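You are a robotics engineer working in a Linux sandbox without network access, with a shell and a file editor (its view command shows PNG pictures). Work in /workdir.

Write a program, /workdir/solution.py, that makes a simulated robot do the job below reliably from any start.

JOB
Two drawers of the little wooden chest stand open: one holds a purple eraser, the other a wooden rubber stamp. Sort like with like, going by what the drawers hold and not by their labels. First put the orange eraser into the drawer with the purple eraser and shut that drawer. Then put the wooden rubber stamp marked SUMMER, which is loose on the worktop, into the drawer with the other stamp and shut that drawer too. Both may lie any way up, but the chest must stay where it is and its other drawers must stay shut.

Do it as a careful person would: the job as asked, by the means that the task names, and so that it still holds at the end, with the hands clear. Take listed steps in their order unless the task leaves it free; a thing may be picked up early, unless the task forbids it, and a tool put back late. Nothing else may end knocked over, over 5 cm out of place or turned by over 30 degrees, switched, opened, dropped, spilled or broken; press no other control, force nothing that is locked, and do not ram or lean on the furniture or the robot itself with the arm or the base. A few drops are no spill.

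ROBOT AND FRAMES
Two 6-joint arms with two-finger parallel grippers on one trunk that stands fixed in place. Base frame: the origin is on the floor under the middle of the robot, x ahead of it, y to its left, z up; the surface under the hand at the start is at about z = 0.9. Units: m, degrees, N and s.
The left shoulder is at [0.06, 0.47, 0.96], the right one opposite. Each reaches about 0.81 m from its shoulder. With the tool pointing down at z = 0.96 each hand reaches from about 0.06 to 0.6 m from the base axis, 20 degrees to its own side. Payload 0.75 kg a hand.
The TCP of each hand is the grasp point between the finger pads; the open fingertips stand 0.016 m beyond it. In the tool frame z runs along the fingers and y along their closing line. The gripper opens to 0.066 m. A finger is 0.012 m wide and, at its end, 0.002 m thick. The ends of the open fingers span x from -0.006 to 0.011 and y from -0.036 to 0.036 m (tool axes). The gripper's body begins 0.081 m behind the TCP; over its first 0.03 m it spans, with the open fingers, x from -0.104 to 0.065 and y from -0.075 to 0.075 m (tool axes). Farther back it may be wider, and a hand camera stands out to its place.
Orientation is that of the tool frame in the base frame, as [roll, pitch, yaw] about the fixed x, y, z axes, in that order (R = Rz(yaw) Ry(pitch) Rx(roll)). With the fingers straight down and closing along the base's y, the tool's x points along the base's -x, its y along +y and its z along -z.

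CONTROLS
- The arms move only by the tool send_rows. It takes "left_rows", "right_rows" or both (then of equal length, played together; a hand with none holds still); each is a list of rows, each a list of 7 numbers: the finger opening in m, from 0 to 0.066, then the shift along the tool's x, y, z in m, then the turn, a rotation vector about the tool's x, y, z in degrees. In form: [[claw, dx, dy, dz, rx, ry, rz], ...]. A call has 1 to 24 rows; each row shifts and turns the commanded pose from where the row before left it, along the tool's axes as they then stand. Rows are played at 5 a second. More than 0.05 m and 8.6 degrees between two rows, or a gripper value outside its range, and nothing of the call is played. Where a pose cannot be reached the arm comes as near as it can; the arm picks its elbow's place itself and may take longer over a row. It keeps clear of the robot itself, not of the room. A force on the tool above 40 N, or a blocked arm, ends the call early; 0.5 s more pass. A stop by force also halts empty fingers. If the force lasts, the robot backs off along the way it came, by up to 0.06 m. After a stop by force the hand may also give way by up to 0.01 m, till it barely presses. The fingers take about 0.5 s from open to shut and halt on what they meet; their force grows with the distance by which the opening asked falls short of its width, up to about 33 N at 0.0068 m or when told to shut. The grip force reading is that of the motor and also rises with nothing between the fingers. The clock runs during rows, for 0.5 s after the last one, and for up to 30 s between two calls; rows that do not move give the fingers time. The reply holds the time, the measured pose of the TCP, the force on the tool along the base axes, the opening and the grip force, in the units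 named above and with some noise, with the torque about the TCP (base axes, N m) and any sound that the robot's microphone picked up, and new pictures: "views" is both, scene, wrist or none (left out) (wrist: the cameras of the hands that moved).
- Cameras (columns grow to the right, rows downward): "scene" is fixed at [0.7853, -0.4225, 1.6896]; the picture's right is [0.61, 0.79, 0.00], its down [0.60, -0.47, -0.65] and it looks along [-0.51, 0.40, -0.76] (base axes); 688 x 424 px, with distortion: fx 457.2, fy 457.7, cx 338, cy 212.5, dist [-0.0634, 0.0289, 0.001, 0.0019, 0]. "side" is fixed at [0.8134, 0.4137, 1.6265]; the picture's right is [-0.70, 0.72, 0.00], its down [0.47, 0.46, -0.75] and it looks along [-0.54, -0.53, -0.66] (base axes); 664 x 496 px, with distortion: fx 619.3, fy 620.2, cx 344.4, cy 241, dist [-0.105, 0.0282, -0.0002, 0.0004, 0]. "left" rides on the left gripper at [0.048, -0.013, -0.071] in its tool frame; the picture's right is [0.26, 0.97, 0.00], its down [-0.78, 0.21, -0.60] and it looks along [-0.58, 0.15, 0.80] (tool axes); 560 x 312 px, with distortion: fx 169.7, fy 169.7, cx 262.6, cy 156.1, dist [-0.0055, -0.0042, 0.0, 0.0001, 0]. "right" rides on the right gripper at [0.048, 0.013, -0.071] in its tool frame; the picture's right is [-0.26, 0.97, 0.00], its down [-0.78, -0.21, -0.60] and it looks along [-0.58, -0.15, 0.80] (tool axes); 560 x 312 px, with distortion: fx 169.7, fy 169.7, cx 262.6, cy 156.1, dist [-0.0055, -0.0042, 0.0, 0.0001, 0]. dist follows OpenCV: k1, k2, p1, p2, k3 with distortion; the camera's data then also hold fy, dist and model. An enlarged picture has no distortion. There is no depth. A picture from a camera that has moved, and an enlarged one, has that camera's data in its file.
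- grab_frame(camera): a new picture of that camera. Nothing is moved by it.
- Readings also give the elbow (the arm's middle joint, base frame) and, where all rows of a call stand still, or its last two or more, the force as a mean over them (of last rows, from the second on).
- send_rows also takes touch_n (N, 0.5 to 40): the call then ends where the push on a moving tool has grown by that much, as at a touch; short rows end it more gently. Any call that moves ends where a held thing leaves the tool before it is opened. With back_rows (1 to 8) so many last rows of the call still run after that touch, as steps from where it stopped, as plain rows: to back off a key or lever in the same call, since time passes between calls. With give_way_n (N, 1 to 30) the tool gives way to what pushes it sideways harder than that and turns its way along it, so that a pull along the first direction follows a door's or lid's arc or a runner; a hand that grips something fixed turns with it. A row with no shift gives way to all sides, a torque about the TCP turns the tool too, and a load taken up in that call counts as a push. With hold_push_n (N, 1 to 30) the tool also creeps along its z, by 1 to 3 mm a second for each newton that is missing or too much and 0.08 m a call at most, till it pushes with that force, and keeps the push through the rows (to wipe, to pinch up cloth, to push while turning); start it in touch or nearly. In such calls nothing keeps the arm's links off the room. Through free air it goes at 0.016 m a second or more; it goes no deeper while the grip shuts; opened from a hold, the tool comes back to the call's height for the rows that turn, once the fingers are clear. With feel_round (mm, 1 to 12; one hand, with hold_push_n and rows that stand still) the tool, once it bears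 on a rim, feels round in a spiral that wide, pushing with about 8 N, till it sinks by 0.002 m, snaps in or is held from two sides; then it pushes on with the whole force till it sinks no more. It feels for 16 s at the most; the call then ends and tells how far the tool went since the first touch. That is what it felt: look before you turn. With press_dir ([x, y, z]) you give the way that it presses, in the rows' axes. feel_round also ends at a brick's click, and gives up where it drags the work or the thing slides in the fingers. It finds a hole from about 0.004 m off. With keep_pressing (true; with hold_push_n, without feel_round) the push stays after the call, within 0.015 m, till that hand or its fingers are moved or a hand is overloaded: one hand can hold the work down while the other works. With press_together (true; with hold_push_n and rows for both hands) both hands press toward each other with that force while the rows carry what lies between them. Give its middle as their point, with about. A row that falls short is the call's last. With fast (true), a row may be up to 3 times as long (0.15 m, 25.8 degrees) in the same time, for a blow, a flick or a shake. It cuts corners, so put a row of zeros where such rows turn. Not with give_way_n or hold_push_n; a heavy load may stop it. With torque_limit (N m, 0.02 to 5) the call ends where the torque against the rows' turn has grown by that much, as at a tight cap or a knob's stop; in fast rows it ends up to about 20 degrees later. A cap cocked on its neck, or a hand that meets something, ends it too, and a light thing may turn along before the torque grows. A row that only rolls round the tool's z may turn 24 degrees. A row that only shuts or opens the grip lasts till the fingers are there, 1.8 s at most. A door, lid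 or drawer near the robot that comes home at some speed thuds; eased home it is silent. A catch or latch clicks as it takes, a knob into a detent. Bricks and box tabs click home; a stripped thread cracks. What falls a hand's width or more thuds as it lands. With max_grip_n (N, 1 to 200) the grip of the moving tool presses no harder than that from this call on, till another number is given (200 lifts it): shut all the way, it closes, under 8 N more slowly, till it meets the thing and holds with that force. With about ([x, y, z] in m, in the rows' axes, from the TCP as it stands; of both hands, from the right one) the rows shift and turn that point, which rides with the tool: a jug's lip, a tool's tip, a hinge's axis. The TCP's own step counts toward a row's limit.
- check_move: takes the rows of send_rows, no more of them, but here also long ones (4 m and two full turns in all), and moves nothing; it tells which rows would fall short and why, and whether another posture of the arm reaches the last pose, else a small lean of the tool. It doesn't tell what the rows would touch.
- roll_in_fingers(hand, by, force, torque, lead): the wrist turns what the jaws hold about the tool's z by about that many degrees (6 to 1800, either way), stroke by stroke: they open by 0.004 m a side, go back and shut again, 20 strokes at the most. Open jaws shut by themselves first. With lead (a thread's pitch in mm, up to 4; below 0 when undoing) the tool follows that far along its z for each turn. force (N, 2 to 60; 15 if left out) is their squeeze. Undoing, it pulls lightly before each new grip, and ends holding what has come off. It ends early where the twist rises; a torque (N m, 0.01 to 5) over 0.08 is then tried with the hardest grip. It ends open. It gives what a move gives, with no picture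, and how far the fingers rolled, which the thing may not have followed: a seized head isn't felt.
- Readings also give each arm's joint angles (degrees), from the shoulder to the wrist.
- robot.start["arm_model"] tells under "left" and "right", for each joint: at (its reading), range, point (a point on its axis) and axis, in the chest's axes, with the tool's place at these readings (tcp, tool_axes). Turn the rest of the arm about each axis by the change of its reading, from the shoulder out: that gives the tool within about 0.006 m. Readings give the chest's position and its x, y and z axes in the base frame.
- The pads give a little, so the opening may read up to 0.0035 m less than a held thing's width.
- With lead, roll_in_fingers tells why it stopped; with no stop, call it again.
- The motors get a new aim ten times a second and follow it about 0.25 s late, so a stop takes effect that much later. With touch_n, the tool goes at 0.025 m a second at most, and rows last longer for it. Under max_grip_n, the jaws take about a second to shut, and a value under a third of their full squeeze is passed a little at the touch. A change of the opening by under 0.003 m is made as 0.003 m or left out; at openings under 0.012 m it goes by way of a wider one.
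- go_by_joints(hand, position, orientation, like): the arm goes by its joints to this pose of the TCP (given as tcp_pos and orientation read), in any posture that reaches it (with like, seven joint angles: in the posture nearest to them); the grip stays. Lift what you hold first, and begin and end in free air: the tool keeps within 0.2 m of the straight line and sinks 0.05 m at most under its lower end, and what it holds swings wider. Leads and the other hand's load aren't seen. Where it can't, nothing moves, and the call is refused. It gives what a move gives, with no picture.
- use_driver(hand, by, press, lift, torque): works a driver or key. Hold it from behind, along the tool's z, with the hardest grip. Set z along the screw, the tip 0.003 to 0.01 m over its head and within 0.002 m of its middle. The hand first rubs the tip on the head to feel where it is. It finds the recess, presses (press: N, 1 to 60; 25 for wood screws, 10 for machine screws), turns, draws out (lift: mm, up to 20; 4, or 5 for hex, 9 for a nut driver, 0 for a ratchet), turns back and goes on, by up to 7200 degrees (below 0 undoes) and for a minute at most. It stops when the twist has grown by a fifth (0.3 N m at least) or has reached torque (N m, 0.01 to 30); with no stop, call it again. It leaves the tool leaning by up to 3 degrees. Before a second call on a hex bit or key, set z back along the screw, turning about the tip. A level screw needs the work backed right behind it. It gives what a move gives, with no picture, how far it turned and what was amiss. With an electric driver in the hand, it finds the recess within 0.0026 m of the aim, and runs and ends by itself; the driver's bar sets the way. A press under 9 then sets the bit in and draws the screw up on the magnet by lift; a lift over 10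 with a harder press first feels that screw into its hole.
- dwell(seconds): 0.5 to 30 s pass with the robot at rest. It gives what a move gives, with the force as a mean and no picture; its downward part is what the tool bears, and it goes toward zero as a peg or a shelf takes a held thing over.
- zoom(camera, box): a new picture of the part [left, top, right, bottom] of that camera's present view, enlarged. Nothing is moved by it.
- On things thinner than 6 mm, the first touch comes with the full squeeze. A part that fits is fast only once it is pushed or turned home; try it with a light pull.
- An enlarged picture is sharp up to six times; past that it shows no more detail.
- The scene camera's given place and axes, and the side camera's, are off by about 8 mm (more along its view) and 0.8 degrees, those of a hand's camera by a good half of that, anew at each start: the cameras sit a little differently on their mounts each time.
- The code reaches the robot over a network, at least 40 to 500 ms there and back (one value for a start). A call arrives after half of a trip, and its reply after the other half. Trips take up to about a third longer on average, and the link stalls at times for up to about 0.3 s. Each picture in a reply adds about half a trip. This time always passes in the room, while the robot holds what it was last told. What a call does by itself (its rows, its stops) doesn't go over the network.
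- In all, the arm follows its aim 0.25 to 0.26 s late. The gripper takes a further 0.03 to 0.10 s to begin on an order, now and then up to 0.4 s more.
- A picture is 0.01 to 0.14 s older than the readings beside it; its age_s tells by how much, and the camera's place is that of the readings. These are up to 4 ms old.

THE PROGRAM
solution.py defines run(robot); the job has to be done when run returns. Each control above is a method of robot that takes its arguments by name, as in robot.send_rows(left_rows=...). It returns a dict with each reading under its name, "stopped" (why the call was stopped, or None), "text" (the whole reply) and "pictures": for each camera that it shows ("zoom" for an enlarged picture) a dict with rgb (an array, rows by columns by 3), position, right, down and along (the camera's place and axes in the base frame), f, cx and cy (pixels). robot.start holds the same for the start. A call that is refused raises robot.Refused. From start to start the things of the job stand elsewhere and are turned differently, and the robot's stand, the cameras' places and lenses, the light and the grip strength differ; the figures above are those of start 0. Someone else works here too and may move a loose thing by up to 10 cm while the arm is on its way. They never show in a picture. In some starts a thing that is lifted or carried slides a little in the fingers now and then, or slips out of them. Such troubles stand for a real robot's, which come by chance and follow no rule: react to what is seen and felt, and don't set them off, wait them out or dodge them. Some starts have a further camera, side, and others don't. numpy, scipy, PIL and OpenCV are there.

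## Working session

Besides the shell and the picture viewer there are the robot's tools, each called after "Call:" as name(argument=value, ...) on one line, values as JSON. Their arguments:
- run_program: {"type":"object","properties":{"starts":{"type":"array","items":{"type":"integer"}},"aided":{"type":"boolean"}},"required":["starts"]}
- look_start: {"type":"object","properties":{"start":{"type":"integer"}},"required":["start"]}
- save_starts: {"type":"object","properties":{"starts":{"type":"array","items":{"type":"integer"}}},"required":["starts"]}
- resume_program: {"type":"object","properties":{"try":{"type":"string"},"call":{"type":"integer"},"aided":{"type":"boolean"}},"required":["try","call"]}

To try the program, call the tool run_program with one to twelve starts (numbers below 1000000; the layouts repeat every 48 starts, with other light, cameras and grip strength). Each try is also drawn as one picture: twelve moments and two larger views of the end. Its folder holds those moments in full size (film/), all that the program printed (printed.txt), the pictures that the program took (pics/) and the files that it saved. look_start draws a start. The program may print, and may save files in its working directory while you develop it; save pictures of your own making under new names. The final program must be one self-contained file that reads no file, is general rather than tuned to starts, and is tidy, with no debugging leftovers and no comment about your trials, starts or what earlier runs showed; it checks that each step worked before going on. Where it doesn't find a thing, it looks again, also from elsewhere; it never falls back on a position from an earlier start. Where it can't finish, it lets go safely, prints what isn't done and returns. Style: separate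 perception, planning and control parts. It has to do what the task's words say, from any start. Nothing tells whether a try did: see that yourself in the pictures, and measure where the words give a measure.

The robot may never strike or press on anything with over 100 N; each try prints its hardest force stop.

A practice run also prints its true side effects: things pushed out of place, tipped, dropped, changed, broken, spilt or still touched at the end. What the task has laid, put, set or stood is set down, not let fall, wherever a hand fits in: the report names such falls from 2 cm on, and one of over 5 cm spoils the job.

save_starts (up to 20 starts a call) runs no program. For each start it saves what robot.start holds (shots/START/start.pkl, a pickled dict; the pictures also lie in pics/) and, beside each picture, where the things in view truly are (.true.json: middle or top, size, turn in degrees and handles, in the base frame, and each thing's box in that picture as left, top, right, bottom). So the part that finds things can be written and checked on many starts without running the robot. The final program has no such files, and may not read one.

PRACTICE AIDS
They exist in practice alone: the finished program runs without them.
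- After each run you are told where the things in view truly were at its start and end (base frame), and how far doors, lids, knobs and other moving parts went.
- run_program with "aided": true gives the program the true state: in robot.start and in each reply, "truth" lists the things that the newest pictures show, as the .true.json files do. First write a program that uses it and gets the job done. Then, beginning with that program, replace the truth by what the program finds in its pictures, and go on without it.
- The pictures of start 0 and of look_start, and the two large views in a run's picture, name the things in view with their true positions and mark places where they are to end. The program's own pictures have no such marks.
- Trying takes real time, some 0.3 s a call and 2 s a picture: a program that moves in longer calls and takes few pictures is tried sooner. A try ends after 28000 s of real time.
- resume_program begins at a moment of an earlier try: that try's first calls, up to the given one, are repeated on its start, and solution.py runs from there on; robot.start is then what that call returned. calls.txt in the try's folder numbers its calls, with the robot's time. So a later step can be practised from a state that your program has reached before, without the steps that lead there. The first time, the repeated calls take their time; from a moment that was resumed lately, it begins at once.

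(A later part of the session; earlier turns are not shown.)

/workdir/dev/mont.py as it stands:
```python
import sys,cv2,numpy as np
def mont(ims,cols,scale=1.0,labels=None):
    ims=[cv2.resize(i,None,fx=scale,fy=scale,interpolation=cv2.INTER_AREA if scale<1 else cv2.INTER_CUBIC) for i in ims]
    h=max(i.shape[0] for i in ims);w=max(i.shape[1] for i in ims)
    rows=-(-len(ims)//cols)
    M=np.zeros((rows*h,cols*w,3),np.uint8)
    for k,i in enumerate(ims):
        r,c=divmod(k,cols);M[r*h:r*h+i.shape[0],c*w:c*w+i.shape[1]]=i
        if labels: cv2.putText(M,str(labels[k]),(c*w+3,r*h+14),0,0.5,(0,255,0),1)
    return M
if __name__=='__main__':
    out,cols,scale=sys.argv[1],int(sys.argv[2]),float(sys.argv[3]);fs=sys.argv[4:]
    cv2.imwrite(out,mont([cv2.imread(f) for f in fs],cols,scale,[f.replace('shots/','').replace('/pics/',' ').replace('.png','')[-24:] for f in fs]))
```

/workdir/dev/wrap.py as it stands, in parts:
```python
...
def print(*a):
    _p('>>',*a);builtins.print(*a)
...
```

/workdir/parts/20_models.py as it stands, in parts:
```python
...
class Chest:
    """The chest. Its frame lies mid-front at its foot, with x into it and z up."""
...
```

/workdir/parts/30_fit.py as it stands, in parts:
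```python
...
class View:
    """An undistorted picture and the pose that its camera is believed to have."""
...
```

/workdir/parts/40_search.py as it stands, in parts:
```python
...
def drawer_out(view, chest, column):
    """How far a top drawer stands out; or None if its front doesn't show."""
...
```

```bash
cd /workdir && cat parts/40*.py parts/50*.py
```

```text
# =============================================================================
# Perception: finding the chest and the things
# =============================================================================

def level_poses(xs, ys, z, headings):
    """All the upright poses at this height with these places and headings."""
    x, y, angle = (a.ravel() for a in np.meshgrid(xs, ys, headings, indexing="ij"))
    return shift(x, y, z) @ turn("z", angle)


def sample(view, picture, pixels, otherwise):
    return np.where(view.free(pixels, 1), picture[view.index(pixels)], otherwise)


def outline_scores(view, likeness, frames, inside, corners, margin):
    """For each pose, how much better a colour fills a shape's outline than a ring round it."""
    seen = inverse(view.frame) @ frames
    compass = turn("z", np.arange(12) * 30)[:, :2, 0]
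    hull = view.pixels(carry(seen, corners))
    ring = np.take_along_axis(hull, (hull @ compass.T).argmax(1)[..., None], 1)
    ring = ring + compass * (1.5 + margin * view.f / np.maximum(seen[:, 2, 3], 0.02))[:, None, None]
    ring = np.concatenate([ring, (ring + np.roll(ring, 1, 1)) / 2], 1)
    fill = sample(view, likeness, view.pixels(carry(seen, inside)), 0.3).mean(1)
    return fill - 1.5 * sample(view, likeness, ring, 0.2).mean(1)


def best_apart(frames, scores, distance, count):
    """The indices of the best poses that lie apart from each other."""
    chosen, left = [], np.ones(len(frames), bool)
    while left.any() and len(chosen) < count:
        chosen.append(np.where(left, scores, -np.inf).argmax())
        left &= np.linalg.norm(frames[:, :3, 3] - frames[chosen[-1], :3, 3], axis=1) > distance
    return chosen


def coloured_places(view, likeness, area, step, z, lift):
    """The places of a grid over an area where the point this high above z shows the colour."""
    places = level_poses(*(np.arange(low, high + step / 2, step) for low, high in area), z, [0])
    seen = carry(inverse(view.frame), places[:, :3, 3] + lift)
    return places[(seen[:, 2] > 0.03) & (sample(view, likeness, view.pixels(seen), 0) > 0.4)]


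def chest_candidates(view):
    """Chests with two top drawers open that would explain the wood in the picture, the likeliest first."""
    likeness = view.likeness("wood")
    places = coloured_places(view, likeness, ((0.3, 0.8), (-0.8, 0.8)), 0.012, TABLE_Z, [0.03, 0, Chest.BODY[1, 2]])
    frames = (places[:, None] @ turn("z", np.arange(-24, 25, 8))).reshape(-1, 4, 4)
    if not len(frames):
        return []
    scores, outs = [], Chest.TRAVEL * (1 - np.eye(3))
    for out in outs:
        parts = [Chest.BODY] + [Chest(np.eye(4), out).drawer_box(k) for k in np.flatnonzero(out)]
        inside = [box_grid(shrunk(box, 6 * MM), counts) for box, counts in zip(parts, [(3, 6, 2), (3, 3, 1), (3, 3, 1)])]
        inside[1][:, 2] = inside[2][:, 2] = Chest.RIM
        corners = np.concatenate([box_corners(box) for box in parts])
        scores.append(outline_scores(view, likeness, frames, np.concatenate(inside), corners, 0.012))
    best = np.max(scores, 0)
    return [Chest(frames[k], outs[np.argmax(scores, 0)[k]]) for k in best_apart(frames, best, 0.05, 3) if best[k] > 0.15]


def chest_mask(view, chest):
    mask = np.zeros_like(view.blocked)
    for box in chest.solids():
        cv2.fillConvexPoly(mask, view.outline(carry(inverse(view.frame) @ chest.frame, box_corners(shrunk(box, -2 * MM)))), 1)
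    return mask > 0


def thing_likeness(view, thing, chest):
    """Where the picture has a thing's colour, with the print filled in. The chest counts neither for nor against."""
    size = 1 + 2 * int(1.5 * MM * view.f / (view.frame[2, 3] - TABLE_Z) + 0.5)
    likeness = cv2.morphologyEx(view.likeness(thing.colour), cv2.MORPH_CLOSE, np.ones((size, size)))
    return np.where(chest_mask(view, chest), np.float32(0.2), likeness)


def thing_scores(view, likeness, thing, frames):
    return outline_scores(view, likeness, frames, box_grid(thing.coloured, (5, 3, 2)), box_corners(thing.coloured), 6 * MM)


def thing_candidates(view, thing, chest, area, z):
    """Poses of a thing lying at the height z that would explain its colour in the picture, the likeliest first."""
    likeness = thing_likeness(view, thing, chest)
    places = coloured_places(view, cv2.blur(likeness, (3, 3)), area, 5 * MM, z + thing.half[2], 0)
    frames = (places[:, None] @ turn("z", np.arange(0, 180, 12)) @ shift(-thing.coloured[:, 0].mean())).reshape(-1, 4, 4)
    if not len(frames):
        return []
    parts = np.array_split(frames, len(frames) // 20000 + 1)
    scores = np.concatenate([thing_scores(view, likeness, thing, part) for part in parts])
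    return [frames[k] for k in best_apart(frames, scores, 0.04, 4) if scores[k] > 0.25]


def area_round(frame, reach):
    return frame[:2, 3, None] + [-reach, reach]


FIRM = ((0, 0, 0), (0, 0, 0))


def find_chest(camera):
    """The chest, from wherever it shows in this camera's view; or None."""
    for rough in chest_candidates(camera.look()):
        view, loose = camera.look(rough.corners(0.04)), ((0, 0, 8), (20, 20, 0))
        outs = sorted(Chest.TRAVEL * (1 - np.eye(3)), key=lambda out: np.abs(out - rough.out).sum())
        trials = [Chest(frame, out) for frame in (pose(rough.frame[:3, 3]), rough.frame) for out in outs]
        fits = [camera.fitter(view, chest.shape(), chest.frame, loose).best(300) for chest in trials]
        fit, chest = max(zip(fits, trials), key=lambda pair: pair[0].count * pair[0].share)
        if fit.share > 0.4 and fit.count > 100:
            return Chest(camera.learn(view, fit, chest.frame, loose), chest.out)
    return None


def register(camera, view, chest, hidden=None, loose=FIRM):
    """Corrects the camera's belief, and a loose chest's place, by its edges in a view; tells whether they were found."""
    spread = camera.spread
    for doubt in (1, 9):
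        camera.spread = spread * doubt
        fit = camera.fitter(view, chest.shape(), chest.frame, loose, hidden=hidden).best(300)
        if fit.share > 0.42 and fit.count > 40:
            chest.frame = camera.learn(view, fit, chest.frame, loose)
            return True
    camera.spread = spread
    return False


def fit_thing(camera, view, thing, chest, frames, loose, in_drawer=False):
    """A thing's pose near the one of these that the view bears out best; or None."""
    hidden = view.behind(chest.frame, chest.solids())
    fits = [camera.fitter(view, thing.shape, frame, loose, hidden=hidden, dark_ground=not in_drawer).best(150)
            for frame in frames]
    fit, frame = max(zip(fits, frames), key=lambda pair: pair[0].share * np.sqrt(pair[0].count))
    if fit.share < 0.45 or fit.count < 30:
        return None
    return camera.frame @ fit.frame if in_drawer else camera.learn(view, fit, frame, loose)


def ways_to_lie(thing, frame, z):
    """The poses in which a thing can lie at the height z with its coloured part where this pose has it."""
    middle = shift(thing.coloured[:, 0].mean())
    flat = shift(*(frame @ middle)[:2, 3], z) @ turn("z", heading(frame))
    flips = turn("z", [0, 180] if middle[0, 3] else [0])
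    return [flat @ flip @ inverse(middle) @ shift(z=thing.upright(rest)[1][2]) @ rest for rest in thing.rests for flip in flips]


def colour_bears_out(view, thing, chest, frame):
    """Whether a thing in this pose is in view, with its colour all within its outline and not round it."""
    def mask(box):
        picture = np.zeros_like(view.blocked)
        return cv2.fillConvexPoly(picture, view.outline(carry(inverse(view.frame) @ frame, box_corners(box))), 1) > 0

    if not view.free(view.project(carry(frame, box_grid(thing.box(), (7, 3, 3))))).mean() > 0.9:
        return False
    likeness, shown = thing_likeness(view, thing, chest), ~chest_mask(view, chest) & (view.blocked == 0)
    inside, ring = mask(thing.coloured), mask(thing.box(7 * MM)) & ~mask(thing.box(2 * MM))
    if (inside & shown).sum() < 0.6 * inside.sum():
        return False
    return likeness[inside & shown].mean() - (likeness * shown)[ring].mean() > 0.5


def find_thing(camera, view, thing, chest, area, z):
    """The pose of a thing that lies at the height z anywhere in an area of the view; or None."""
    for rough in thing_candidates(view, thing, chest, area, z):
        close = camera.look(carry(rough, box_corners(thing.box(0.03))))
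        for frame in thing_candidates(close, thing, chest, area_round(rough, 0.04), z)[:1]:
            frame = fit_thing(camera, close, thing, chest, ways_to_lie(thing, frame, z), ((0.5, 0.5, 10), (5, 5, 1)))
            if frame is not None and colour_bears_out(close, thing, chest, frame):
                return frame
    return None


def find_held(camera, view, thing, guesses, hidden):
    """A held thing's pose in the tool frame: near the first guess, unless the view clearly shows it elsewhere; or None."""
    def fit(held, slide):
        ways = freedom(tips, (1, 4 * slide, 1.5), (2 * slide, 1, 1.5 * slide))
        return Fitter(view, thing.shape, inverse(camera.mount) @ held, ways, hidden, dark_ground=False).best(150 * slide)

    tips = inverse(camera.mount) @ pose(Gripper.TIP)
    near = fit(guesses[0], 1)
    best = max([fit(held, 4) for held in guesses], key=lambda fit: fit.count * fit.share)
    if near.count * near.share > 0.8 * best.count * best.share:
        best = near
    return camera.mount @ best.frame if best.share > 0.5 and best.count > 30 else None


def drawer_out(view, chest, column):
    """How far a top drawer stands out; or None if its front doesn't show."""
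    def support(out):
        trial = chest.with_out(column, out)
        shape = Shape(trial.solids(), trial.face_edges(column), 2 * MM)
        fitter = Fitter(view, shape, inverse(view.frame) @ chest.frame, np.zeros((6, 1)), dark_ground=False)
        points, normals, known = fitter.samples(fitter.guess)
        if len(points) < 20:
            return 0
        offsets, strong = fitter.edges_near(view.pixels(carry(fitter.guess, points)), normals, known, 2)
        return (strong * np.exp(-offsets ** 2 / 2)).sum() / (len(points) + 15)

    outs = np.arange(0, Chest.TRAVEL + 4 * MM, 0.5 * MM)
    supports = [support(out) for out in outs]
    return outs[np.argmax(supports)] if max(supports) > 0.35 else None


def follow_chest(camera, view, chest, column):
    """Corrects the chest's place after a push on a drawer, without going by that drawer; tells whether it was found."""
    swept = shrunk(chest.with_out(column, chest.out[column] + Chest.KNOB_LENGTH).drawer_box(column), -2 * MM)
    body = chest.with_out(column, 0)
    found = register(camera, view, body, view.behind(chest.frame, [swept]), ((0, 0, 2), (4, 3, 0)))
    chest.frame = body.frame
    return found


def in_drawer_poses(thing, chest, column):
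    """Poses of a thing lying across a drawer's floor, from front to back."""
    xs = np.arange(Chest.WALL - chest.out[column] + thing.half[1], 0.01, 0.014)
    headings = [90, -90] if thing.coloured[:, 0].mean() else [90]
    return chest.frame @ level_poses(xs, [Chest.COLUMNS[column]], Chest.FLOOR + thing.half[2], headings)


def find_residents(camera, view, chest):
    """What the two open drawers hold: for each of the two things its drawer and its pose; or None."""
    def purple(column):
        low, high = chest.drawer_box(column)
        layer = box_grid([(*low[:2], Chest.FLOOR + 0.012), (*high[:2], Chest.FLOOR + 0.012)], (30, 30, 1))
        return sample(view, likeness, view.project(carry(chest.frame, layer)), 0).mean()

    likeness = view.likeness("purple")
    plain, coloured = sorted(np.argsort(chest.out)[1:], key=purple)
    if purple(coloured) < 0.03 + 2 * purple(plain):
        return None
    found = {thing: (column, fit_thing(camera, view, thing, chest, in_drawer_poses(thing, chest, column),
                                       ((0, 0, 5), (7, 3, 0.3)), in_drawer=True))
             for thing, column in ((PURPLE_ERASER, coloured), (OTHER_STAMP, plain))}
    return found if all(frame is not None for _, frame in found.values()) else None


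# =============================================================================
# Planning. Scores are in mm of clearance, less penalties.
# =============================================================================

DOWN = turn("y", 180)


def maximise(score, bounds, samples=3000, rounds=14):
    """The best score within the bounds, and its parameters. score takes a stack of parameter rows."""
    rng = np.random.default_rng(0)
    low, high = np.transpose(bounds)
    x = rng.random((samples, len(low)))
    values = score(low + x * (high - low))
    for k, reach in enumerate(np.geomspace(0.12, 0.008, rounds)):
        count, leaders = max(1, 16 >> (k * 5 // rounds)), []
        for i in np.argsort(-values):
            if all(np.abs(x[i] - x[j]).max() > 1.5 * reach for j in leaders):
                leaders.append(i)
                if len(leaders) == count:
                    break
        near = np.repeat(x[leaders], samples // 10 // count, 0)
        near = np.clip(near + reach * rng.normal(size=near.shape) * (rng.random(near.shape) < 0.6), 0, 1)
        x, values = np.r_[x[leaders], near], np.r_[values[leaders], score(low + near * (high - low))]
    return values.max(), low + x[values.argmax()] * (high - low)


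def shortfall(value, wanted):
    return np.maximum(wanted - value, 0)


def strain(kinematics, tools):
    """A penalty for poses near the joints' limits, and a large one beyond them."""
    room = kinematics.room(kinematics.inverse(tools))
    return 0.15 * shortfall(room, 14) + 3 * shortfall(room, 1)


def where_reachable(strains, function, *stacks):
    """The function of those rows of the stacks whose strain is bearable, less the strain."""
    values, fair = np.full(len(strains), -30.0), strains < 25
    if fair.any():
        values[fair] = np.maximum(function(*(stack[fair] for stack in stacks)), -30)
    return values - strains


def backed(tools, distance):
    return tools @ shift(z=-distance)


class Room:
    """What the hand has to keep clear of: the worktop, the chest and the things whose places are known."""

    BODY_POINTS = np.concatenate([box_frame_points(box, 0.014) for box in Gripper.BODY])

    def __init__(self, chest=None, things=()):
        self.parts = [(frame, [thing.box()]) for thing, frame in things]
        if chest is not None:
            self.parts.append((chest.frame, chest.solids()))

    def distance(self, frames, points):
        """For each pose, the least distance in mm of these points from anything but the worktop."""
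        least = np.full(len(frames), 50 * MM)
        for frame, boxes in self.parts:
            local = carry(inverse(frame) @ frames, points).astype(np.float32)
            low, high = local.min(1) - 0.02, local.max(1) + 0.02
            for box in np.asarray(boxes):
                near = np.all((low < box[1]) & (high > box[0]), 1)
                if near.any():
                    least[near] = np.minimum(least[near], box_distance(local[near], [box]).min(1))
        return least / MM

    def height(self, frames, points):
        return (carry(frames, points)[..., 2].min(1) - TABLE_Z) / MM

    def hand(self, tools, opening):
        """The hand's clearance in each pose. Its body needs more than the fingers, which may near the worktop."""
        body = np.minimum(self.distance(tools, self.BODY_POINTS), self.height(tools, self.BODY_POINTS))
        for frame, boxes in self.parts:
            corners = carry(inverse(tools) @ frame, np.concatenate([box_corners(box) for box in boxes]))
            body = np.minimum(body, box_distance(corners, Gripper.BODY).min(1) / MM)
        return np.minimum(body - 5, self.distance(tools, Gripper.finger_points(opening)))

    def travel(self, tools, opening, load):
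        """The least clearance on a way through free air. load: points that ride with the tool."""
        points = np.r_[Gripper.finger_points(opening), load]
        return min(self.hand(tools, opening).min(), self.distance(tools, points).min(), self.height(tools, points).min())


def plan_route(kinematics, room, start, goal, opening, load):
    """Joint positions that lead to the goal through free air, over the obstacles if need be; or None."""
    def clearance(path):
        joints = np.concatenate([np.linspace(a, b, 30) for a, b in zip(path, path[1:])])
        return room.travel(kinematics.forward(joints), opening, load)

    wanted = min(20, room.travel(kinematics.forward(np.array([start, goal])), opening, load) - 1)
    rise = np.eye(6)[1] * DEG
    paths = [[start, goal]] + [[start, start + a * rise, goal + b * rise, goal]
                               for a, b in ((0, 6), (6, 0), (6, 6), (12, 6), (6, 12), (14, 14), (26, 26))]
    for least in (wanted, min(wanted, 4)):
        for path in paths:
            if clearance(path) >= least:
                return path[1:]
    return None


def plan_look(kinematics, room, target, distance, lean, azimuth):
    """A pose of the open hand that points at the target from about this distance, lean and side; and its score."""
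    def tools(x):
        return backed(pose(target) @ turn("z", x[:, 0]) @ turn("y", -x[:, 1]) @ turn("z", x[:, 2]) @ DOWN, x[:, 3])

    def score(x):
        fit = -0.1 * np.abs(x[:, 0] - azimuth) - 0.15 * np.abs(x[:, 1] - lean) - 0.02 * np.abs(x[:, 2])
        clear = where_reachable(strain(kinematics, tools(x)), lambda t: np.minimum(room.hand(t, Gripper.OPEN), 20), tools(x))
        return clear - 20 + fit - 40 * np.abs(x[:, 3] - distance)

    bounds = [(azimuth - 50, azimuth + 50), (lean - 20, lean + 20), (-180, 180), (0.7 * distance, 1.2 * distance)]
    value, x = maximise(score, bounds, 600, 8)
    return value, tools(x[None])[0]


class Grasp:
    """How to take a thing that lies upright with these half sizes: across its width, with the hand leaning along it."""

    STAND_OFF, SPARE = 0.085, 18 * MM

    def __init__(self, half):
        self.half, self.width = half, 2 * half[1]
        self.opening = min(self.width + self.SPARE, Gripper.OPEN)
        self.bounds = [(-58, 58), (8 * MM - half[0], half[0] - 8 * MM)]
        self.points = box_frame_points([-half, half], 6 * MM)

    def tools(self, x):
        """The tool in the thing's frame, for rows of lean and place along the thing."""
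        height = np.maximum(2 * self.half[2] - 10 * MM, (3 + 5 * np.abs(np.sin(x[:, 0] * DEG))) * MM)
        return shift(x[:, 1], 0, height - self.half[2]) @ turn("y", x[:, 0]) @ DOWN @ pose(-Gripper.TIP)

    def cost(self, x):
        return 0.008 * np.abs(x[:, 0]) + 0.04 * np.abs(x[:, 1]) / MM

    def ways_out(self, room, frames, tools):
        """The clearance of a thing drawn back along the hand, or more flatly; and these two directions."""
        ways = [-tools[:, :3, 2], unit(-tools[:, :3, 2] * [1, 1, 0.2])]
        clearances = [np.min([room.distance(pose(way * d) @ frames, self.points) for d in (0.015, 0.035, 0.06)], 0)
                      for way in ways]
        return np.array(clearances) - [[0], [1]], np.array(ways)

    def on_level(self, kinematics, room, frames, tools):
        """The score, at most zero, of taking the thing from these poses or setting it down there."""
        def clear(frames, tools):
            hand = np.minimum(room.hand(tools, self.opening), room.hand(backed(tools, 0.03), self.opening))
            return -shortfall(np.minimum(hand, self.ways_out(room, frames, tools)[0].max(0)), 7)

        strains = 0.5 * (strain(kinematics, tools) + strain(kinematics, backed(tools, self.STAND_OFF)))
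        return where_reachable(strains, clear, frames, tools)

    def either_way(self, kinematics, room, frames, tools):
        """The score of the better of the two ways round, and for each the turn of the thing's frame that it means."""
        flips = turn("z", [0, 180])
        scores = [self.on_level(kinematics, room, frames @ flip, frames @ flip @ tools) for flip in flips]
        return np.max(scores, 0), flips[np.argmax(scores, 0)]


class Berth:
    """The free room in an open drawer, for a thing with these half sizes."""

    GAP, HEADROOM = 4 * MM, 8 * MM

    def __init__(self, chest, column, resident, half):
        self.chest, self.half, self.release = chest, half, 2 * half[1] + 4 * MM
        self.core = box_frame_points(shrunk([-half, half], Thing.ROUNDING), 5 * MM)
        self.resident_front, self.resident_top = resident[:, 0].min(), resident[:, 2].max()
        may_overlap = self.resident_top + 2 * half[2] < Chest.CEILING - 4 * MM
        y, inner = Chest.COLUMNS[column], Chest.HALF - Chest.WALL
        self.low = np.array([Chest.WALL - chest.out[column], y - inner])
        self.high = np.array([0 if may_overlap else min(self.resident_front, 0), y + inner])
        self.bounds = [*((self.low + self.high)[:, None] / 2 + [-8 * MM, 8 * MM]), (-200, 200), (-22, 22), (-22, 22),
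                       (self.GAP, 16 * MM)]

    def poses(self, x):
        """The thing's pose at release in the chest's frame, for rows of x, y, heading, pitch, roll and gap below."""
        frames = shift(x[:, 0], x[:, 1]) @ turn("z", x[:, 2]) @ turn("y", x[:, 3]) @ turn("x", x[:, 4])
        points = carry(frames, self.core)
        over = (points[..., 0] > self.resident_front - 2 * Thing.ROUNDING) & (self.high[0] > self.resident_front)
        frames[:, 2, 3] = (np.where(over, self.resident_top, Chest.FLOOR) - points[..., 2]).max(1) + Thing.ROUNDING + x[:, 5]
        return frames

    def margin(self, frames):
        """How far the thing stays from the walls on its way down to each pose in the chest's frame, in mm."""
        flat = carry(frames, self.core)[..., :2]
        return (np.minimum(flat - self.low, self.high - flat).min((1, 2)) - Thing.ROUNDING) / MM

    def finger_margin(self, tools):
        """How far the opened fingers stay inside the drawer or above its rim, in mm."""
        points = carry(inverse(self.chest.frame) @ tools, Gripper.finger_points(self.release))
        inside = np.minimum(points[..., :2] - self.low, [0, self.high[1]] - points[..., :2]).min(-1)
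        above = points[..., 2] - Chest.RIM
        return np.where((inside > 0) & (above > 0), np.hypot(inside, above), np.maximum(inside, above)).min(1) / MM

    def rise(self, frames):
        """How far the thing has to rise from each pose in the chest's frame to clear the chest."""
        return Chest.BODY[1, 2] + self.HEADROOM + Thing.ROUNDING - carry(frames, self.core)[..., 2].min(1)

    def score(self, kinematics, room, x, grips):
        """The score of letting go at these rows (see poses), with the tool at grips in the thing's frame."""
        def clear(frames, tools):
            both = np.array([self.margin(frames), self.finger_margin(tools)])
            fair = both.min(0) > 0
            if fair.any():
                both[1, fair] = np.minimum(both[1, fair], room.hand(tools[fair], self.release))
            return np.minimum(both.min(0), 7) + 0.1 * (np.minimum(both.max(0), 10) - 10) - shortfall(both.min(0), 2)

        frames = self.poses(x)
        tools = self.chest.frame @ frames @ grips
        strains = 0.5 * (strain(kinematics, tools) + strain(kinematics, shift(z=self.rise(frames)) @ tools))
        drop = (frames[:, 2, 3] - Chest.FLOOR - self.half[2]) / MM
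        cost = 0.1 * shortfall(9, drop) + 0.5 * shortfall(14, drop) + 0.015 * np.abs(x[:, 3:5]).sum(1)
        return where_reachable(strains, clear, frames, tools) - cost


def plan_stowing(kinematics, room, grasp, berth, frame):
    """The best grasp that puts a thing from this pose (None: from any) into the drawer: score and grasp's row."""
    def score(x):
        grips = grasp.tools(x)
        values = berth.score(kinematics, room, x[:, 2:], grips) - grasp.cost(x)
        if frame is not None:
            fair, taking = values > -15, np.full(len(x), -30.0)
            frames = np.broadcast_to(frame, grips.shape)
            taking[fair] = np.maximum(grasp.either_way(kinematics, room, frames[fair], grips[fair])[0], -30)
            values += taking
        return values

    value, x = maximise(score, grasp.bounds + berth.bounds, 6000, 18)
    return value, x[:2]


def plan_release(kinematics, room, berth, grip, about=None):
    """The best place in the drawer for a thing held like this, perhaps with a heading about this one: score and row."""
    bounds = list(berth.bounds)
    if about is not None:
        bounds[2] = (about - 15, about + 15)
    return maximise(lambda x: berth.score(kinematics, room, x, grip), bounds, 2000, 14)


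def plan_staging(kinematics, room, chest, grasp, grips, bounds, more):
    """A pose on the free worktop before the chest to set a thing down in: score, pose and the grasp's row.

    grips gives the tool in the thing's frame for rows within the bounds; more scores the rows and poses further.
    """
    def poses(x):
        return chest.frame @ shift(x[:, -3], x[:, -2], grasp.half[2]) @ turn("z", x[:, -1])

    def score(x):
        frames = poses(x)
        setting = grasp.on_level(kinematics, room, frames, frames @ grips(x))
        return setting + more(x, frames) - shortfall(room.distance(frames, grasp.points), 45) - 5 * np.abs(x[:, -2])

    near = max(-0.24, 0.32 - chest.frame[0, 3])
    value, x = maximise(score, bounds + [(near, near + 0.11), (-0.2, 0.2), (-180, 180)], 2000, 10)
    return value, poses(x[None])[0], x[:-3]


def plan_push(kinematics, chest, column, opening):
    """The score and the pose, in the chest's frame, in which the fingers hold a drawer's knob once it is home."""
    head = (4 * MM - Chest.KNOB_LENGTH, Chest.COLUMNS[column], Chest.KNOB_Z)
    outs = np.linspace(0, chest.out[column], 3)

    def tools(x):
        return pose(head) @ turn("x", x[:, 0]) @ turn("y", x[:, 1]) @ DOWN @ shift(z=4 * MM) @ pose(-Gripper.TIP)

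    def clear(home):
        return np.min([Room(chest.with_out(column, out)).hand(chest.frame @ shift(-out) @ home, opening) for out in outs], 0)

    def score(x):
        home, first = chest.frame @ tools(x), backed(chest.frame @ shift(-outs[-1]) @ tools(x), 0.04)
        bend = kinematics.inverse(home)[:, 2] / DEG
        strains = 0.5 * (strain(kinematics, home) + strain(kinematics, first)) + 0.06 * shortfall(bend, 65)
        return where_reachable(strains, lambda t: np.minimum(clear(t), 7), tools(x)) - 0.02 * np.abs(x[:, 1] + 45)

    value, x = maximise(score, [(-180, 180), (-170, -10)], 1000, 8)
    return value, tools(x[None])[0]
```

```bash
cd /workdir && cat dev/wrap.py dev/load.py dev/ed.py dev/dump.py dev/replay.py; ls sets | head -100; ls runs
```

```text
# ---- dev wrapper ----
import pickle, time, sys, traceback, builtins
np.set_printoptions(suppress=True,linewidth=200,precision=1)
_LOG=open('log.txt','w')
def _p(*a):builtins.print(*a,file=_LOG,flush=True)
def print(*a):
    _p('>>',*a);builtins.print(*a)
class _Rec:
    def __init__(s,r):s.r=r;s.start=r.start;s.Refused=r.Refused;s.log=[];s.truth={};s.note(r.start)
    def note(s,x):
        for t in x.get('truth') or []:
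            n=t['name']
            if n=='eraser':
                if 'purple' not in s.truth and t['centre'][2]>.95 and len(s.log)<25:s.truth['purple']=t
                p=s.truth.get('purple')
                if p and abs(t['centre'][1]-p['centre'][1])<.004 and abs(t['centre'][2]-.964)<.002 and abs(abs(t['yaw'])-90)<8 and t['centre'][0]>p['centre'][0]-.006:n='purple'
            s.truth[n]=t
    def __getattr__(s,n):
        def f(**k):
            try:x=getattr(s.r,n)(**k)
            except s.Refused as e:
                s.log.append((n,k,str(e)));_p('   REFUSED',n,e);raise
            s.log.append((n,k,x));s.note(x)
            if n=='send_rows':
                if x['stopped']:_p('   STOP call',len(s.log),x['stopped'],x['left_force'],x['right_force'])
                snd=[l for l in x['text'].split('\n') if any(w in l for w in('sound','heard','reach','short','thud','click'))]
                if snd:_p('   TEXT',len(s.log),snd)
            return x
        return f
_N=[0];_TN={'orange eraser':'eraser','purple eraser':'purple','SUMMER stamp':'summer stamp','other stamp':'school stamp'}
def _terr(thing,frame):
    t=_R.truth.get(_TN[thing.name]);c=_R.truth.get('trim chest')
    if t is None or c is None or frame is None or _J[0].chest is None:return ''
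    C=pose(c['centre'])@turn('z',c['yaw']+90)@shift(-.055,0,-.052);f=C@inverse(_J[0].chest.frame)@frame
    return f" ERR {(f[:3,3]-t['centre'])*1000} yaw{(heading(f)-t['yaw']+90)%180-90:.0f} T({t['tilt']})"
def _draw(ft,fit,name):
    v=ft.view;im=v.rgb[...,::-1].astype(np.uint8).copy();im[v.blocked>0]=im[v.blocked>0]//2+np.array([40,0,0],np.uint8)
    P,N,K=ft.samples(fit.frame)
    if len(P):
        U=v.pixels(carry(fit.frame,P));o,s=ft.edges_near(U,N,K,2)
        for u,a,b in zip(U,o,s):cv2.circle(im,tuple(int(x) for x in np.rint(u)),1,(0,200,0) if b and abs(a)<1 else (0,0,255),-1)
    cv2.imwrite(f'{name}.jpg',im)
_fits=[]
_ob=Fitter.best
def _best(self,*a):
    f=_ob(self,*a);_fits.append((self,f));return f
Fitter.best=_best
def _fmt(x):
    if isinstance(x,Chest):return f'chest {_fmt(x.frame)} out {np.array(x.out)*1000}'
    if isinstance(x,Fit):return f'fit {x.share:.2f}/{x.count:.0f}'
    if isinstance(x,np.ndarray) and x.shape==(4,4):return f'{x[:3,3]*1000} rpy{Rotation.from_matrix(x[:3,:3]).as_euler("xyz",degrees=True).round()}'
    if isinstance(x,dict):return str({getattr(k,"name",k):_fmt(v) for k,v in x.items()})
    if isinstance(x,tuple):return ' '.join(_fmt(v) for v in x)
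    if isinstance(x,(Arm,Camera,Thing)):return getattr(x,'hand',None) or x.name
    if isinstance(x,np.ndarray):return str(np.where(np.abs(x)<.1,x*1000,x))
    if isinstance(x,float):return f'{x:.4f}'
    return str(x) if isinstance(x,(int,bool,np.bool_,np.integer,str,type(None))) else ''
def _perc(name):
    g=globals()[name]
    def f(*a,**k):
        n=len(_fits);cam=a[0] if isinstance(a[0],Camera) else None;tip=lambda:cam.frame@(inverse(cam.mount)@pose(Gripper.TIP) if hasattr(cam,'mount') else np.eye(4));b=tip() if cam else None
        r=g(*a,**k);s='';e=''
        if len(_fits)>n:
            ft,fit=max(_fits[n:],key=lambda p:p[1].share*np.sqrt(p[1].count));_N[0]+=1;tag=f'f{_N[0]:03d}_{name}';_draw(ft,fit,tag)
            s=f'f{_N[0]} sh {fit.share:.2f} n {fit.count:.0f} su {fit.surprise:.1f}';del _fits[n:];c=tip()
            if name!='find_held':s+=f' corr {(c-b)[:3,3]*1000} {gap(b,c)[1]/DEG:.1f}'
        if name=='follow_chest':e=' '+_fmt(a[2].frame)
        if name=='fit_thing':e=_terr(a[2],r)
        if name=='find_held' and r is not None:e=_terr(a[2],cam.arm.tool@r)
        if name=='drawer_out':e=' T'+str([round(t['now']*1000) for n,t in sorted(((n,t) for n,t in _R.truth.items() if 'now' in t and t['centre'][2]>.95),key=lambda p:p[1]['centre'][1])])+' chest'+str(_R.truth.get('trim chest',{}).get('centre'))
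        _p(f'  [{len(_R.log)}] {name} {cam.name if cam else ""} {s} ->',_fmt(r)+e);return r
    globals()[name]=f
for _n in('find_chest','register','fit_thing','find_held','drawer_out','follow_chest'):_perc(_n)
_ocb=colour_bears_out
def colour_bears_out(view,thing,chest,frame):
    r=_ocb(view,thing,chest,frame)
    def mask(box):return cv2.fillConvexPoly(np.zeros_like(view.blocked),view.outline(carry(inverse(view.frame)@frame,box_corners(box))),1)>0
    L=thing_likeness(view,thing,chest);sh=~chest_mask(view,chest)&(view.blocked==0);i=mask(thing.coloured);g=mask(thing.box(.007))&~mask(thing.box(.002))
    _p(f'  colour {r} shown {(i&sh).sum()/max(i.sum(),1):.2f} fill {(L*sh)[i].sum()/max((i&sh).sum(),1):.2f} ring {(L*sh)[g].sum()/max(g.sum(),1):.2f}');return r
def _step(cls,name,show=False):
    if not hasattr(cls,name):return
    g=getattr(cls,name)
    def f(self,*a,**k):
        if not show:_p(f'[{len(_R.log)}] {name}',' '.join(_fmt(x) for x in a))
        r=g(self,*a,**k)
        if show:_p(f'[{len(_R.log)}] {name} ->',_fmt(r))
        return r
    setattr(cls,name,f)
for _n in('inspect','locate','pick','set_down','put_in','let_go','lies_in_drawer','shut'):_step(Job,_n)
_step(Job,'plan_pick',True);_step(HandCamera,'find_mount',True)
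def _plan(name):
    g=globals()[name]
    def f(*a,**k):
        r=g(*a,**k);_p(f'  {name} {r[0]:.1f}',_fmt(r[1]));return r
    globals()[name]=f
for _n in('plan_stowing','plan_release','plan_staging','plan_push'):_plan(_n)
_ol=Arm.line
def _line(self,tool,*a,**k):
    _ol(self,tool,*a,**k);_p(f'    [{len(_R.log)}] line e{(carry(self.tool,Gripper.TIP[None])-carry(tool,Gripper.TIP[None]))[0]*1000} F{np.round(self.reply[self.hand+"_force"])} w{self.width*1000:.1f} b{self.joints[2]/DEG:.0f}')
Arm.line=_line
def _tr():
    c=_R.truth.get('trim chest')
    if c is None:return ''
    d=[round(t['now']*1000,1) for n,t in sorted(((n,t) for n,t in _R.truth.items() if 'now' in t and t['centre'][2]>.94),key=lambda p:p[1]['centre'][1])]
    return f"T{d[:2]} ch{np.array(c['centre'])*1000} y{c['yaw']:.0f} t{c['tilt']}"
_op=Arm.push
def _push(self,a,b,F,st):
    _op(self,a,b,F,st);_p(f'    [{len(_R.log)}] push',_tr(),'ff',F,'e',(self.tool-b)[:3,3]*1000,'F',np.array(self.reply[self.hand+'_force']),f'w{self.width*1000:.1f}')
Arm.push=_push
_J=[None];_oi=Job.__init__
def _init(self,r):_J[0]=self;_oi(self,r)
Job.__init__=_init
_run=run
def run(robot):
    global _R
    _R=_Rec(robot);t=time.process_time()
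    try:_run(_R)
    except Exception:_p(traceback.format_exc());raise
    finally:
        pickle.dump((robot.start,_R.log),open('rec.pkl','wb'));print('cpu',round(time.process_time()-t),'calls',len(_R.log))
import glob,sys,pickle,time,json
sys.path.insert(0,'/workdir/dev')
from mont import mont
for _f in sorted(glob.glob('/workdir/parts/*.py')): exec(compile(open(_f).read(),_f,'exec'))
np.set_printoptions(suppress=True,linewidth=170)
def toolof(r,h): return pose(r[h+'_tcp_pos'],Rotation.from_euler('xyz',r[h+'_orientation'],degrees=True).as_matrix())
def draw(view,fitter,frame,sc=1,col=(0,0,255),im=None):
    if im is None:
        im=view.rgb[...,::-1].astype(np.uint8).copy();im[view.blocked>0]=im[view.blocked>0]//2+np.array([40,0,0],np.uint8)
        im=cv2.resize(im,None,fx=sc,fy=sc,interpolation=cv2.INTER_CUBIC)
    P,N,K=fitter.samples(frame)
    if len(P):
        U=view.pixels(carry(frame,P));o,s=fitter.edges_near(U,N,K,2)
        for u,a,b in zip(U,o,s):cv2.circle(im,tuple(int(v) for v in np.rint((u+.5)*sc-.5)),1,(0,200,0) if b and abs(a)<1 else col,-1)
    return im
def sub(f,a,b):
    f='/workdir/parts/'+f;s=open(f).read();assert s.count(a)==1,(f,a,s.count(a));open(f,'w').write(s.replace(a,b))
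def between(f,a,b,new):
    f='/workdir/parts/'+f;s=open(f).read();assert s.count(a)==1,(f,a,s.count(a));i=s.index(a);j=s.index(b,i+1) if b else len(s);open(f,'w').write(s[:i]+new+s[j:])
# replays runs with the solution.py saved in their folder, dumping inputs of perception functions -> sets/
import sys,os,pickle,glob,numpy as np
src=open('/workdir/dev/replay.py').read();exec(src[src.index('class End'):src.index('def replay')])
os.makedirs('/tmp/smoke',exist_ok=True);os.chdir('/tmp/smoke')
for spec in sys.argv[1:]:
    run,upto=spec.split(':');G={'__name__':'s'};exec(open(f'/workdir/runs/{run}/solution.py').read(),G);R=Fake(run,int(upto))
    def hook(name):
        g=G[name]
        def f(*a,**k):
            v=[x for x in a if isinstance(x,G['View'])][0];c=[x for x in a if isinstance(x,G['Chest'])][0];cam=[x for x in a if isinstance(x,G['Camera'])]
            d=dict(pic=R.log[R.n-1][2]['pictures']['zoom'],frame=v.frame,blocked=v.blocked,chest=c.frame,out=list(c.out),truth=dict(G['_R'].truth),arg=a[-1] if name=='drawer_out' else None,ways=cam[0].twists()@np.linalg.cholesky(cam[0].spread) if cam else None)
            pickle.dump(d,open(f'/workdir/sets/{name}_{run}_{R.n}_{d["arg"]}.pkl','wb'));return g(*a,**k)
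        G[name]=f
    hook('drawer_out');hook('find_residents')
    try:G['run'](R)
    except End:pass
# replay(run, upto): runs the current parts on a recording till call `upto`; gives the Job
exec(open('/workdir/dev/load.py').read())
class End(BaseException): pass
class Fake:
    class Refused(Exception): pass
    def __init__(s,run,upto):
        s.start,s.log=pickle.load(open(f'/workdir/runs/{run}/rec.pkl','rb'));s.n=0;s.upto=upto
    def __getattr__(s,name):
        def f(**k):
            if s.n>=min(s.upto,len(s.log)):raise End
            n,kk,r=s.log[s.n];s.n+=1
            if n!=name:print('DIVERGED',s.n,n,name);raise End
            return r
        return f
def replay(run,upto):
    R=Fake(run,upto);job=Job(R)
    try:job.run()
    except End:pass
    return job,R
def pic(R,n): return R.log[n-1][2]['pictures']['zoom']
drawer_out_015_start17_12_0.pkl
drawer_out_015_start17_12_1.pkl
drawer_out_015_start17_12_2.pkl
drawer_out_015_start17_36_0.pkl
drawer_out_015_start17_63_1.pkl
drawer_out_015_start28_12_0.pkl
drawer_out_015_start28_12_1.pkl
drawer_out_015_start28_12_2.pkl
drawer_out_015_start28_37_0.pkl
drawer_out_015_start28_62_1.pkl
drawer_out_015_start3_12_0.pkl
drawer_out_015_start3_12_1.pkl
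drawer_out_015_start3_12_2.pkl
drawer_out_015_start3_40_0.pkl
drawer_out_015_start3_71_1.pkl
drawer_out_015_start63_12_0.pkl
drawer_out_015_start63_12_1.pkl
drawer_out_015_start63_12_2.pkl
drawer_out_015_start63_34_0.pkl
drawer_out_015_start63_60_1.pkl
drawer_out_016_start48_129_1.pkl
drawer_out_016_start48_12_0.pkl
drawer_out_016_start48_12_1.pkl
drawer_out_016_start48_12_2.pkl
drawer_out_016_start48_72_0.pkl
drawer_out_016_start50_12_0.pkl
drawer_out_016_start50_12_1.pkl
drawer_out_016_start50_12_2.pkl
drawer_out_016_start50_69_0.pkl
drawer_out_016_start58_12_0.pkl
drawer_out_016_start58_12_1.pkl
drawer_out_016_start58_12_2.pkl
drawer_out_016_start58_72_0.pkl
drawer_out_016_start58_76_0.pkl
drawer_out_016_start58_89_0.pkl
drawer_out_016_start58_93_0.pkl
drawer_out_017_start49_12_0.pkl
drawer_out_017_start49_12_1.pkl
drawer_out_017_start49_12_2.pkl
drawer_out_017_start51_12_0.pkl
drawer_out_017_start51_12_1.pkl
drawer_out_017_start51_12_2.pkl
drawer_out_017_start52_12_0.pkl
drawer_out_017_start52_12_1.pkl
drawer_out_017_start52_12_2.pkl
drawer_out_017_start52_159_1.pkl
drawer_out_017_start52_90_0.pkl
drawer_out_017_start53_12_0.pkl
drawer_out_017_start53_12_1.pkl
drawer_out_017_start53_12_2.pkl
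drawer_out_017_start53_73_0.pkl
drawer_out_017_start56_12_0.pkl
drawer_out_017_start56_12_1.pkl
drawer_out_017_start56_12_2.pkl
drawer_out_017_start56_145_1.pkl
drawer_out_017_start56_75_0.pkl
drawer_out_017_start62_12_0.pkl
drawer_out_017_start62_12_1.pkl
drawer_out_017_start62_12_2.pkl
drawer_out_017_start65_116_0.pkl
drawer_out_017_start65_12_0.pkl
drawer_out_017_start65_12_1.pkl
drawer_out_017_start65_12_2.pkl
drawer_out_017_start65_134_0.pkl
drawer_out_017_start65_231_1.pkl
drawer_out_017_start65_94_0.pkl
drawer_out_017_start65_98_0.pkl
drawer_out_017_start67_108_0.pkl
drawer_out_017_start67_12_0.pkl
drawer_out_017_start67_12_1.pkl
drawer_out_017_start67_12_2.pkl
drawer_out_017_start67_87_0.pkl
drawer_out_017_start67_91_0.pkl
find_residents_015_start17_13_None.pkl
find_residents_015_start28_13_None.pkl
find_residents_015_start3_13_None.pkl
find_residents_015_start63_13_None.pkl
find_residents_016_start48_13_None.pkl
find_residents_016_start50_13_None.pkl
find_residents_016_start58_13_None.pkl
find_residents_017_start49_13_None.pkl
find_residents_017_start51_13_None.pkl
find_residents_017_start52_13_None.pkl
find_residents_017_start53_13_None.pkl
find_residents_017_start56_13_None.pkl
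find_residents_017_start62_13_None.pkl
find_residents_017_start65_13_None.pkl
find_residents_017_start67_13_None.pkl
004_start0
005_start0
006_start0
007_start0
007_start10
008_start49
008_start50
008_start61
008_start70
008_start78
008_start88
009_start17
010_start0
011_start0
011_start2
012_start0
013_start0
013_start15
013_start2
014_start0
014_start15
014_start17
015_start17
015_start28
015_start3
015_start63
016_start48
016_start50
016_start58
017_start49
017_start51
017_start52
017_start53
017_start56
017_start62
017_start65
017_start67
```

```bash
cd /workdir && cat > dev/t4.py <<'EOF'
exec(open('/workdir/dev/load.py').read())
import os
def loadset(f):
    d=pickle.load(open(f,'rb'));v=View(d['pic'],d['frame']);v.blocked=d['blocked'];c=Chest(d['chest'],d['out'])
    T=[t['now']*1000 for n,t in sorted(((n,t) for n,t in d['truth'].items() if 'now' in t and t['centre'][2]>.94),key=lambda p:p[1]['centre'][1])]
    return d,v,c,T
if __name__=='__main__':
  ims=[]
  for f in sorted(glob.glob('/workdir/sets/drawer_out*')):
    d,v,c,T=loadset(f);col=d['arg']
    if '_12_' in f and col<2 and len(sys.argv)<2: continue
    o=drawer_out(v,c,col)
    print(os.path.basename(f)[11:-4],np.round(T,1),None if o is None else round(o*1000,1))
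    if '_12_' not in f:
        cv2.imwrite(f'/tmp/do_{os.path.basename(f)[11:-4]}.png',v.rgb[...,::-1])
EOF
python dev/t4.py; python dev/mont.py /tmp/m.png 2 1.4 /tmp/do_017_start65_94_0.png /tmp/do_017_start65_116_0.png /tmp/do_017_start67_87_0.png /tmp/do_017_start52_159_1.png
```

```text
015_start17_12_2 [75. 75.  0.] 0.0
015_start17_36_0 [ 0. 75.  0.] 0.0
015_start17_63_1 [0.  0.1 0. ] 0.0
015_start28_12_2 [75. 75.  0.] 0.0
015_start28_37_0 [ 1.5 75.   0. ] 1.5
015_start28_62_1 [1.5 0.9 0. ] 0.5
015_start3_12_2 [75. 75.  0.] 0.0
015_start3_40_0 [ 1.4 75.   0. ] 1.5
015_start3_71_1 [1.4 0.2 0. ] 0.0
015_start63_12_2 [75. 75.  0.] 0.0
015_start63_34_0 [ 1.9 75.   0. ] 1.5
015_start63_60_1 [1.9 4.4 0. ] 5.5
016_start48_129_1 [0.2 0.  0. ] 0.0
016_start48_12_2 [75. 75.  0.] 0.0
016_start48_72_0 [ 0.2 75.   0. ] 0.5
016_start50_12_2 [75. 75.  0.] 0.0
016_start50_69_0 [ 0.9 75.   0. ] 0.0
016_start58_12_2 [75. 75.  0.] 0.0
016_start58_72_0 [ 3.1 75.   0. ] 3.0
016_start58_76_0 [ 3.1 75.   0. ] 3.0
016_start58_89_0 [ 0. 75.  0.] 3.0
016_start58_93_0 [ 0. 75.  0.] 0.0
017_start49_12_2 [75. 75.  0.] 0.0
017_start51_12_2 [75. 75.  0.] 0.0
017_start52_12_2 [75. 75.  0.] 0.0
017_start52_159_1 [0. 0. 0.] 0.0
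017_start52_90_0 [ 0. 75.  0.] 0.0
017_start53_12_2 [75. 75.  0.] 0.0
017_start53_73_0 [ 0.2 75.   0. ] 0.0
017_start56_12_2 [75. 75.  0.] 0.0
017_start56_145_1 [0. 0. 0.] 0.0
017_start56_75_0 [ 0. 75.  0.] 0.0
017_start62_12_2 [75. 75.  0.] 0.0
017_start65_116_0 [ 0.1 75.   0. ] 3.5
017_start65_12_2 [75. 75.  0.] 0.0
017_start65_134_0 [ 0.2 75.   0. ] 0.5
017_start65_231_1 [0.2 1.2 0. ] 1.0
017_start65_94_0 [ 0. 75.  0.] 3.5
017_start65_98_0 [ 0. 75.  0.] 4.0
017_start67_108_0 [ 1.5 75.   0. ] 0.5
017_start67_12_2 [75. 75.  0.] 0.0
017_start67_87_0 [ 0.1 75.   0. ] 3.0
017_start67_91_0 [ 0.1 75.   0. ] 3.0[ WARN:0@2.483] global loadsave.cpp:1063 imwrite_ Unsupported depth image for selected encoder is fallbacked to CV_8U.
```

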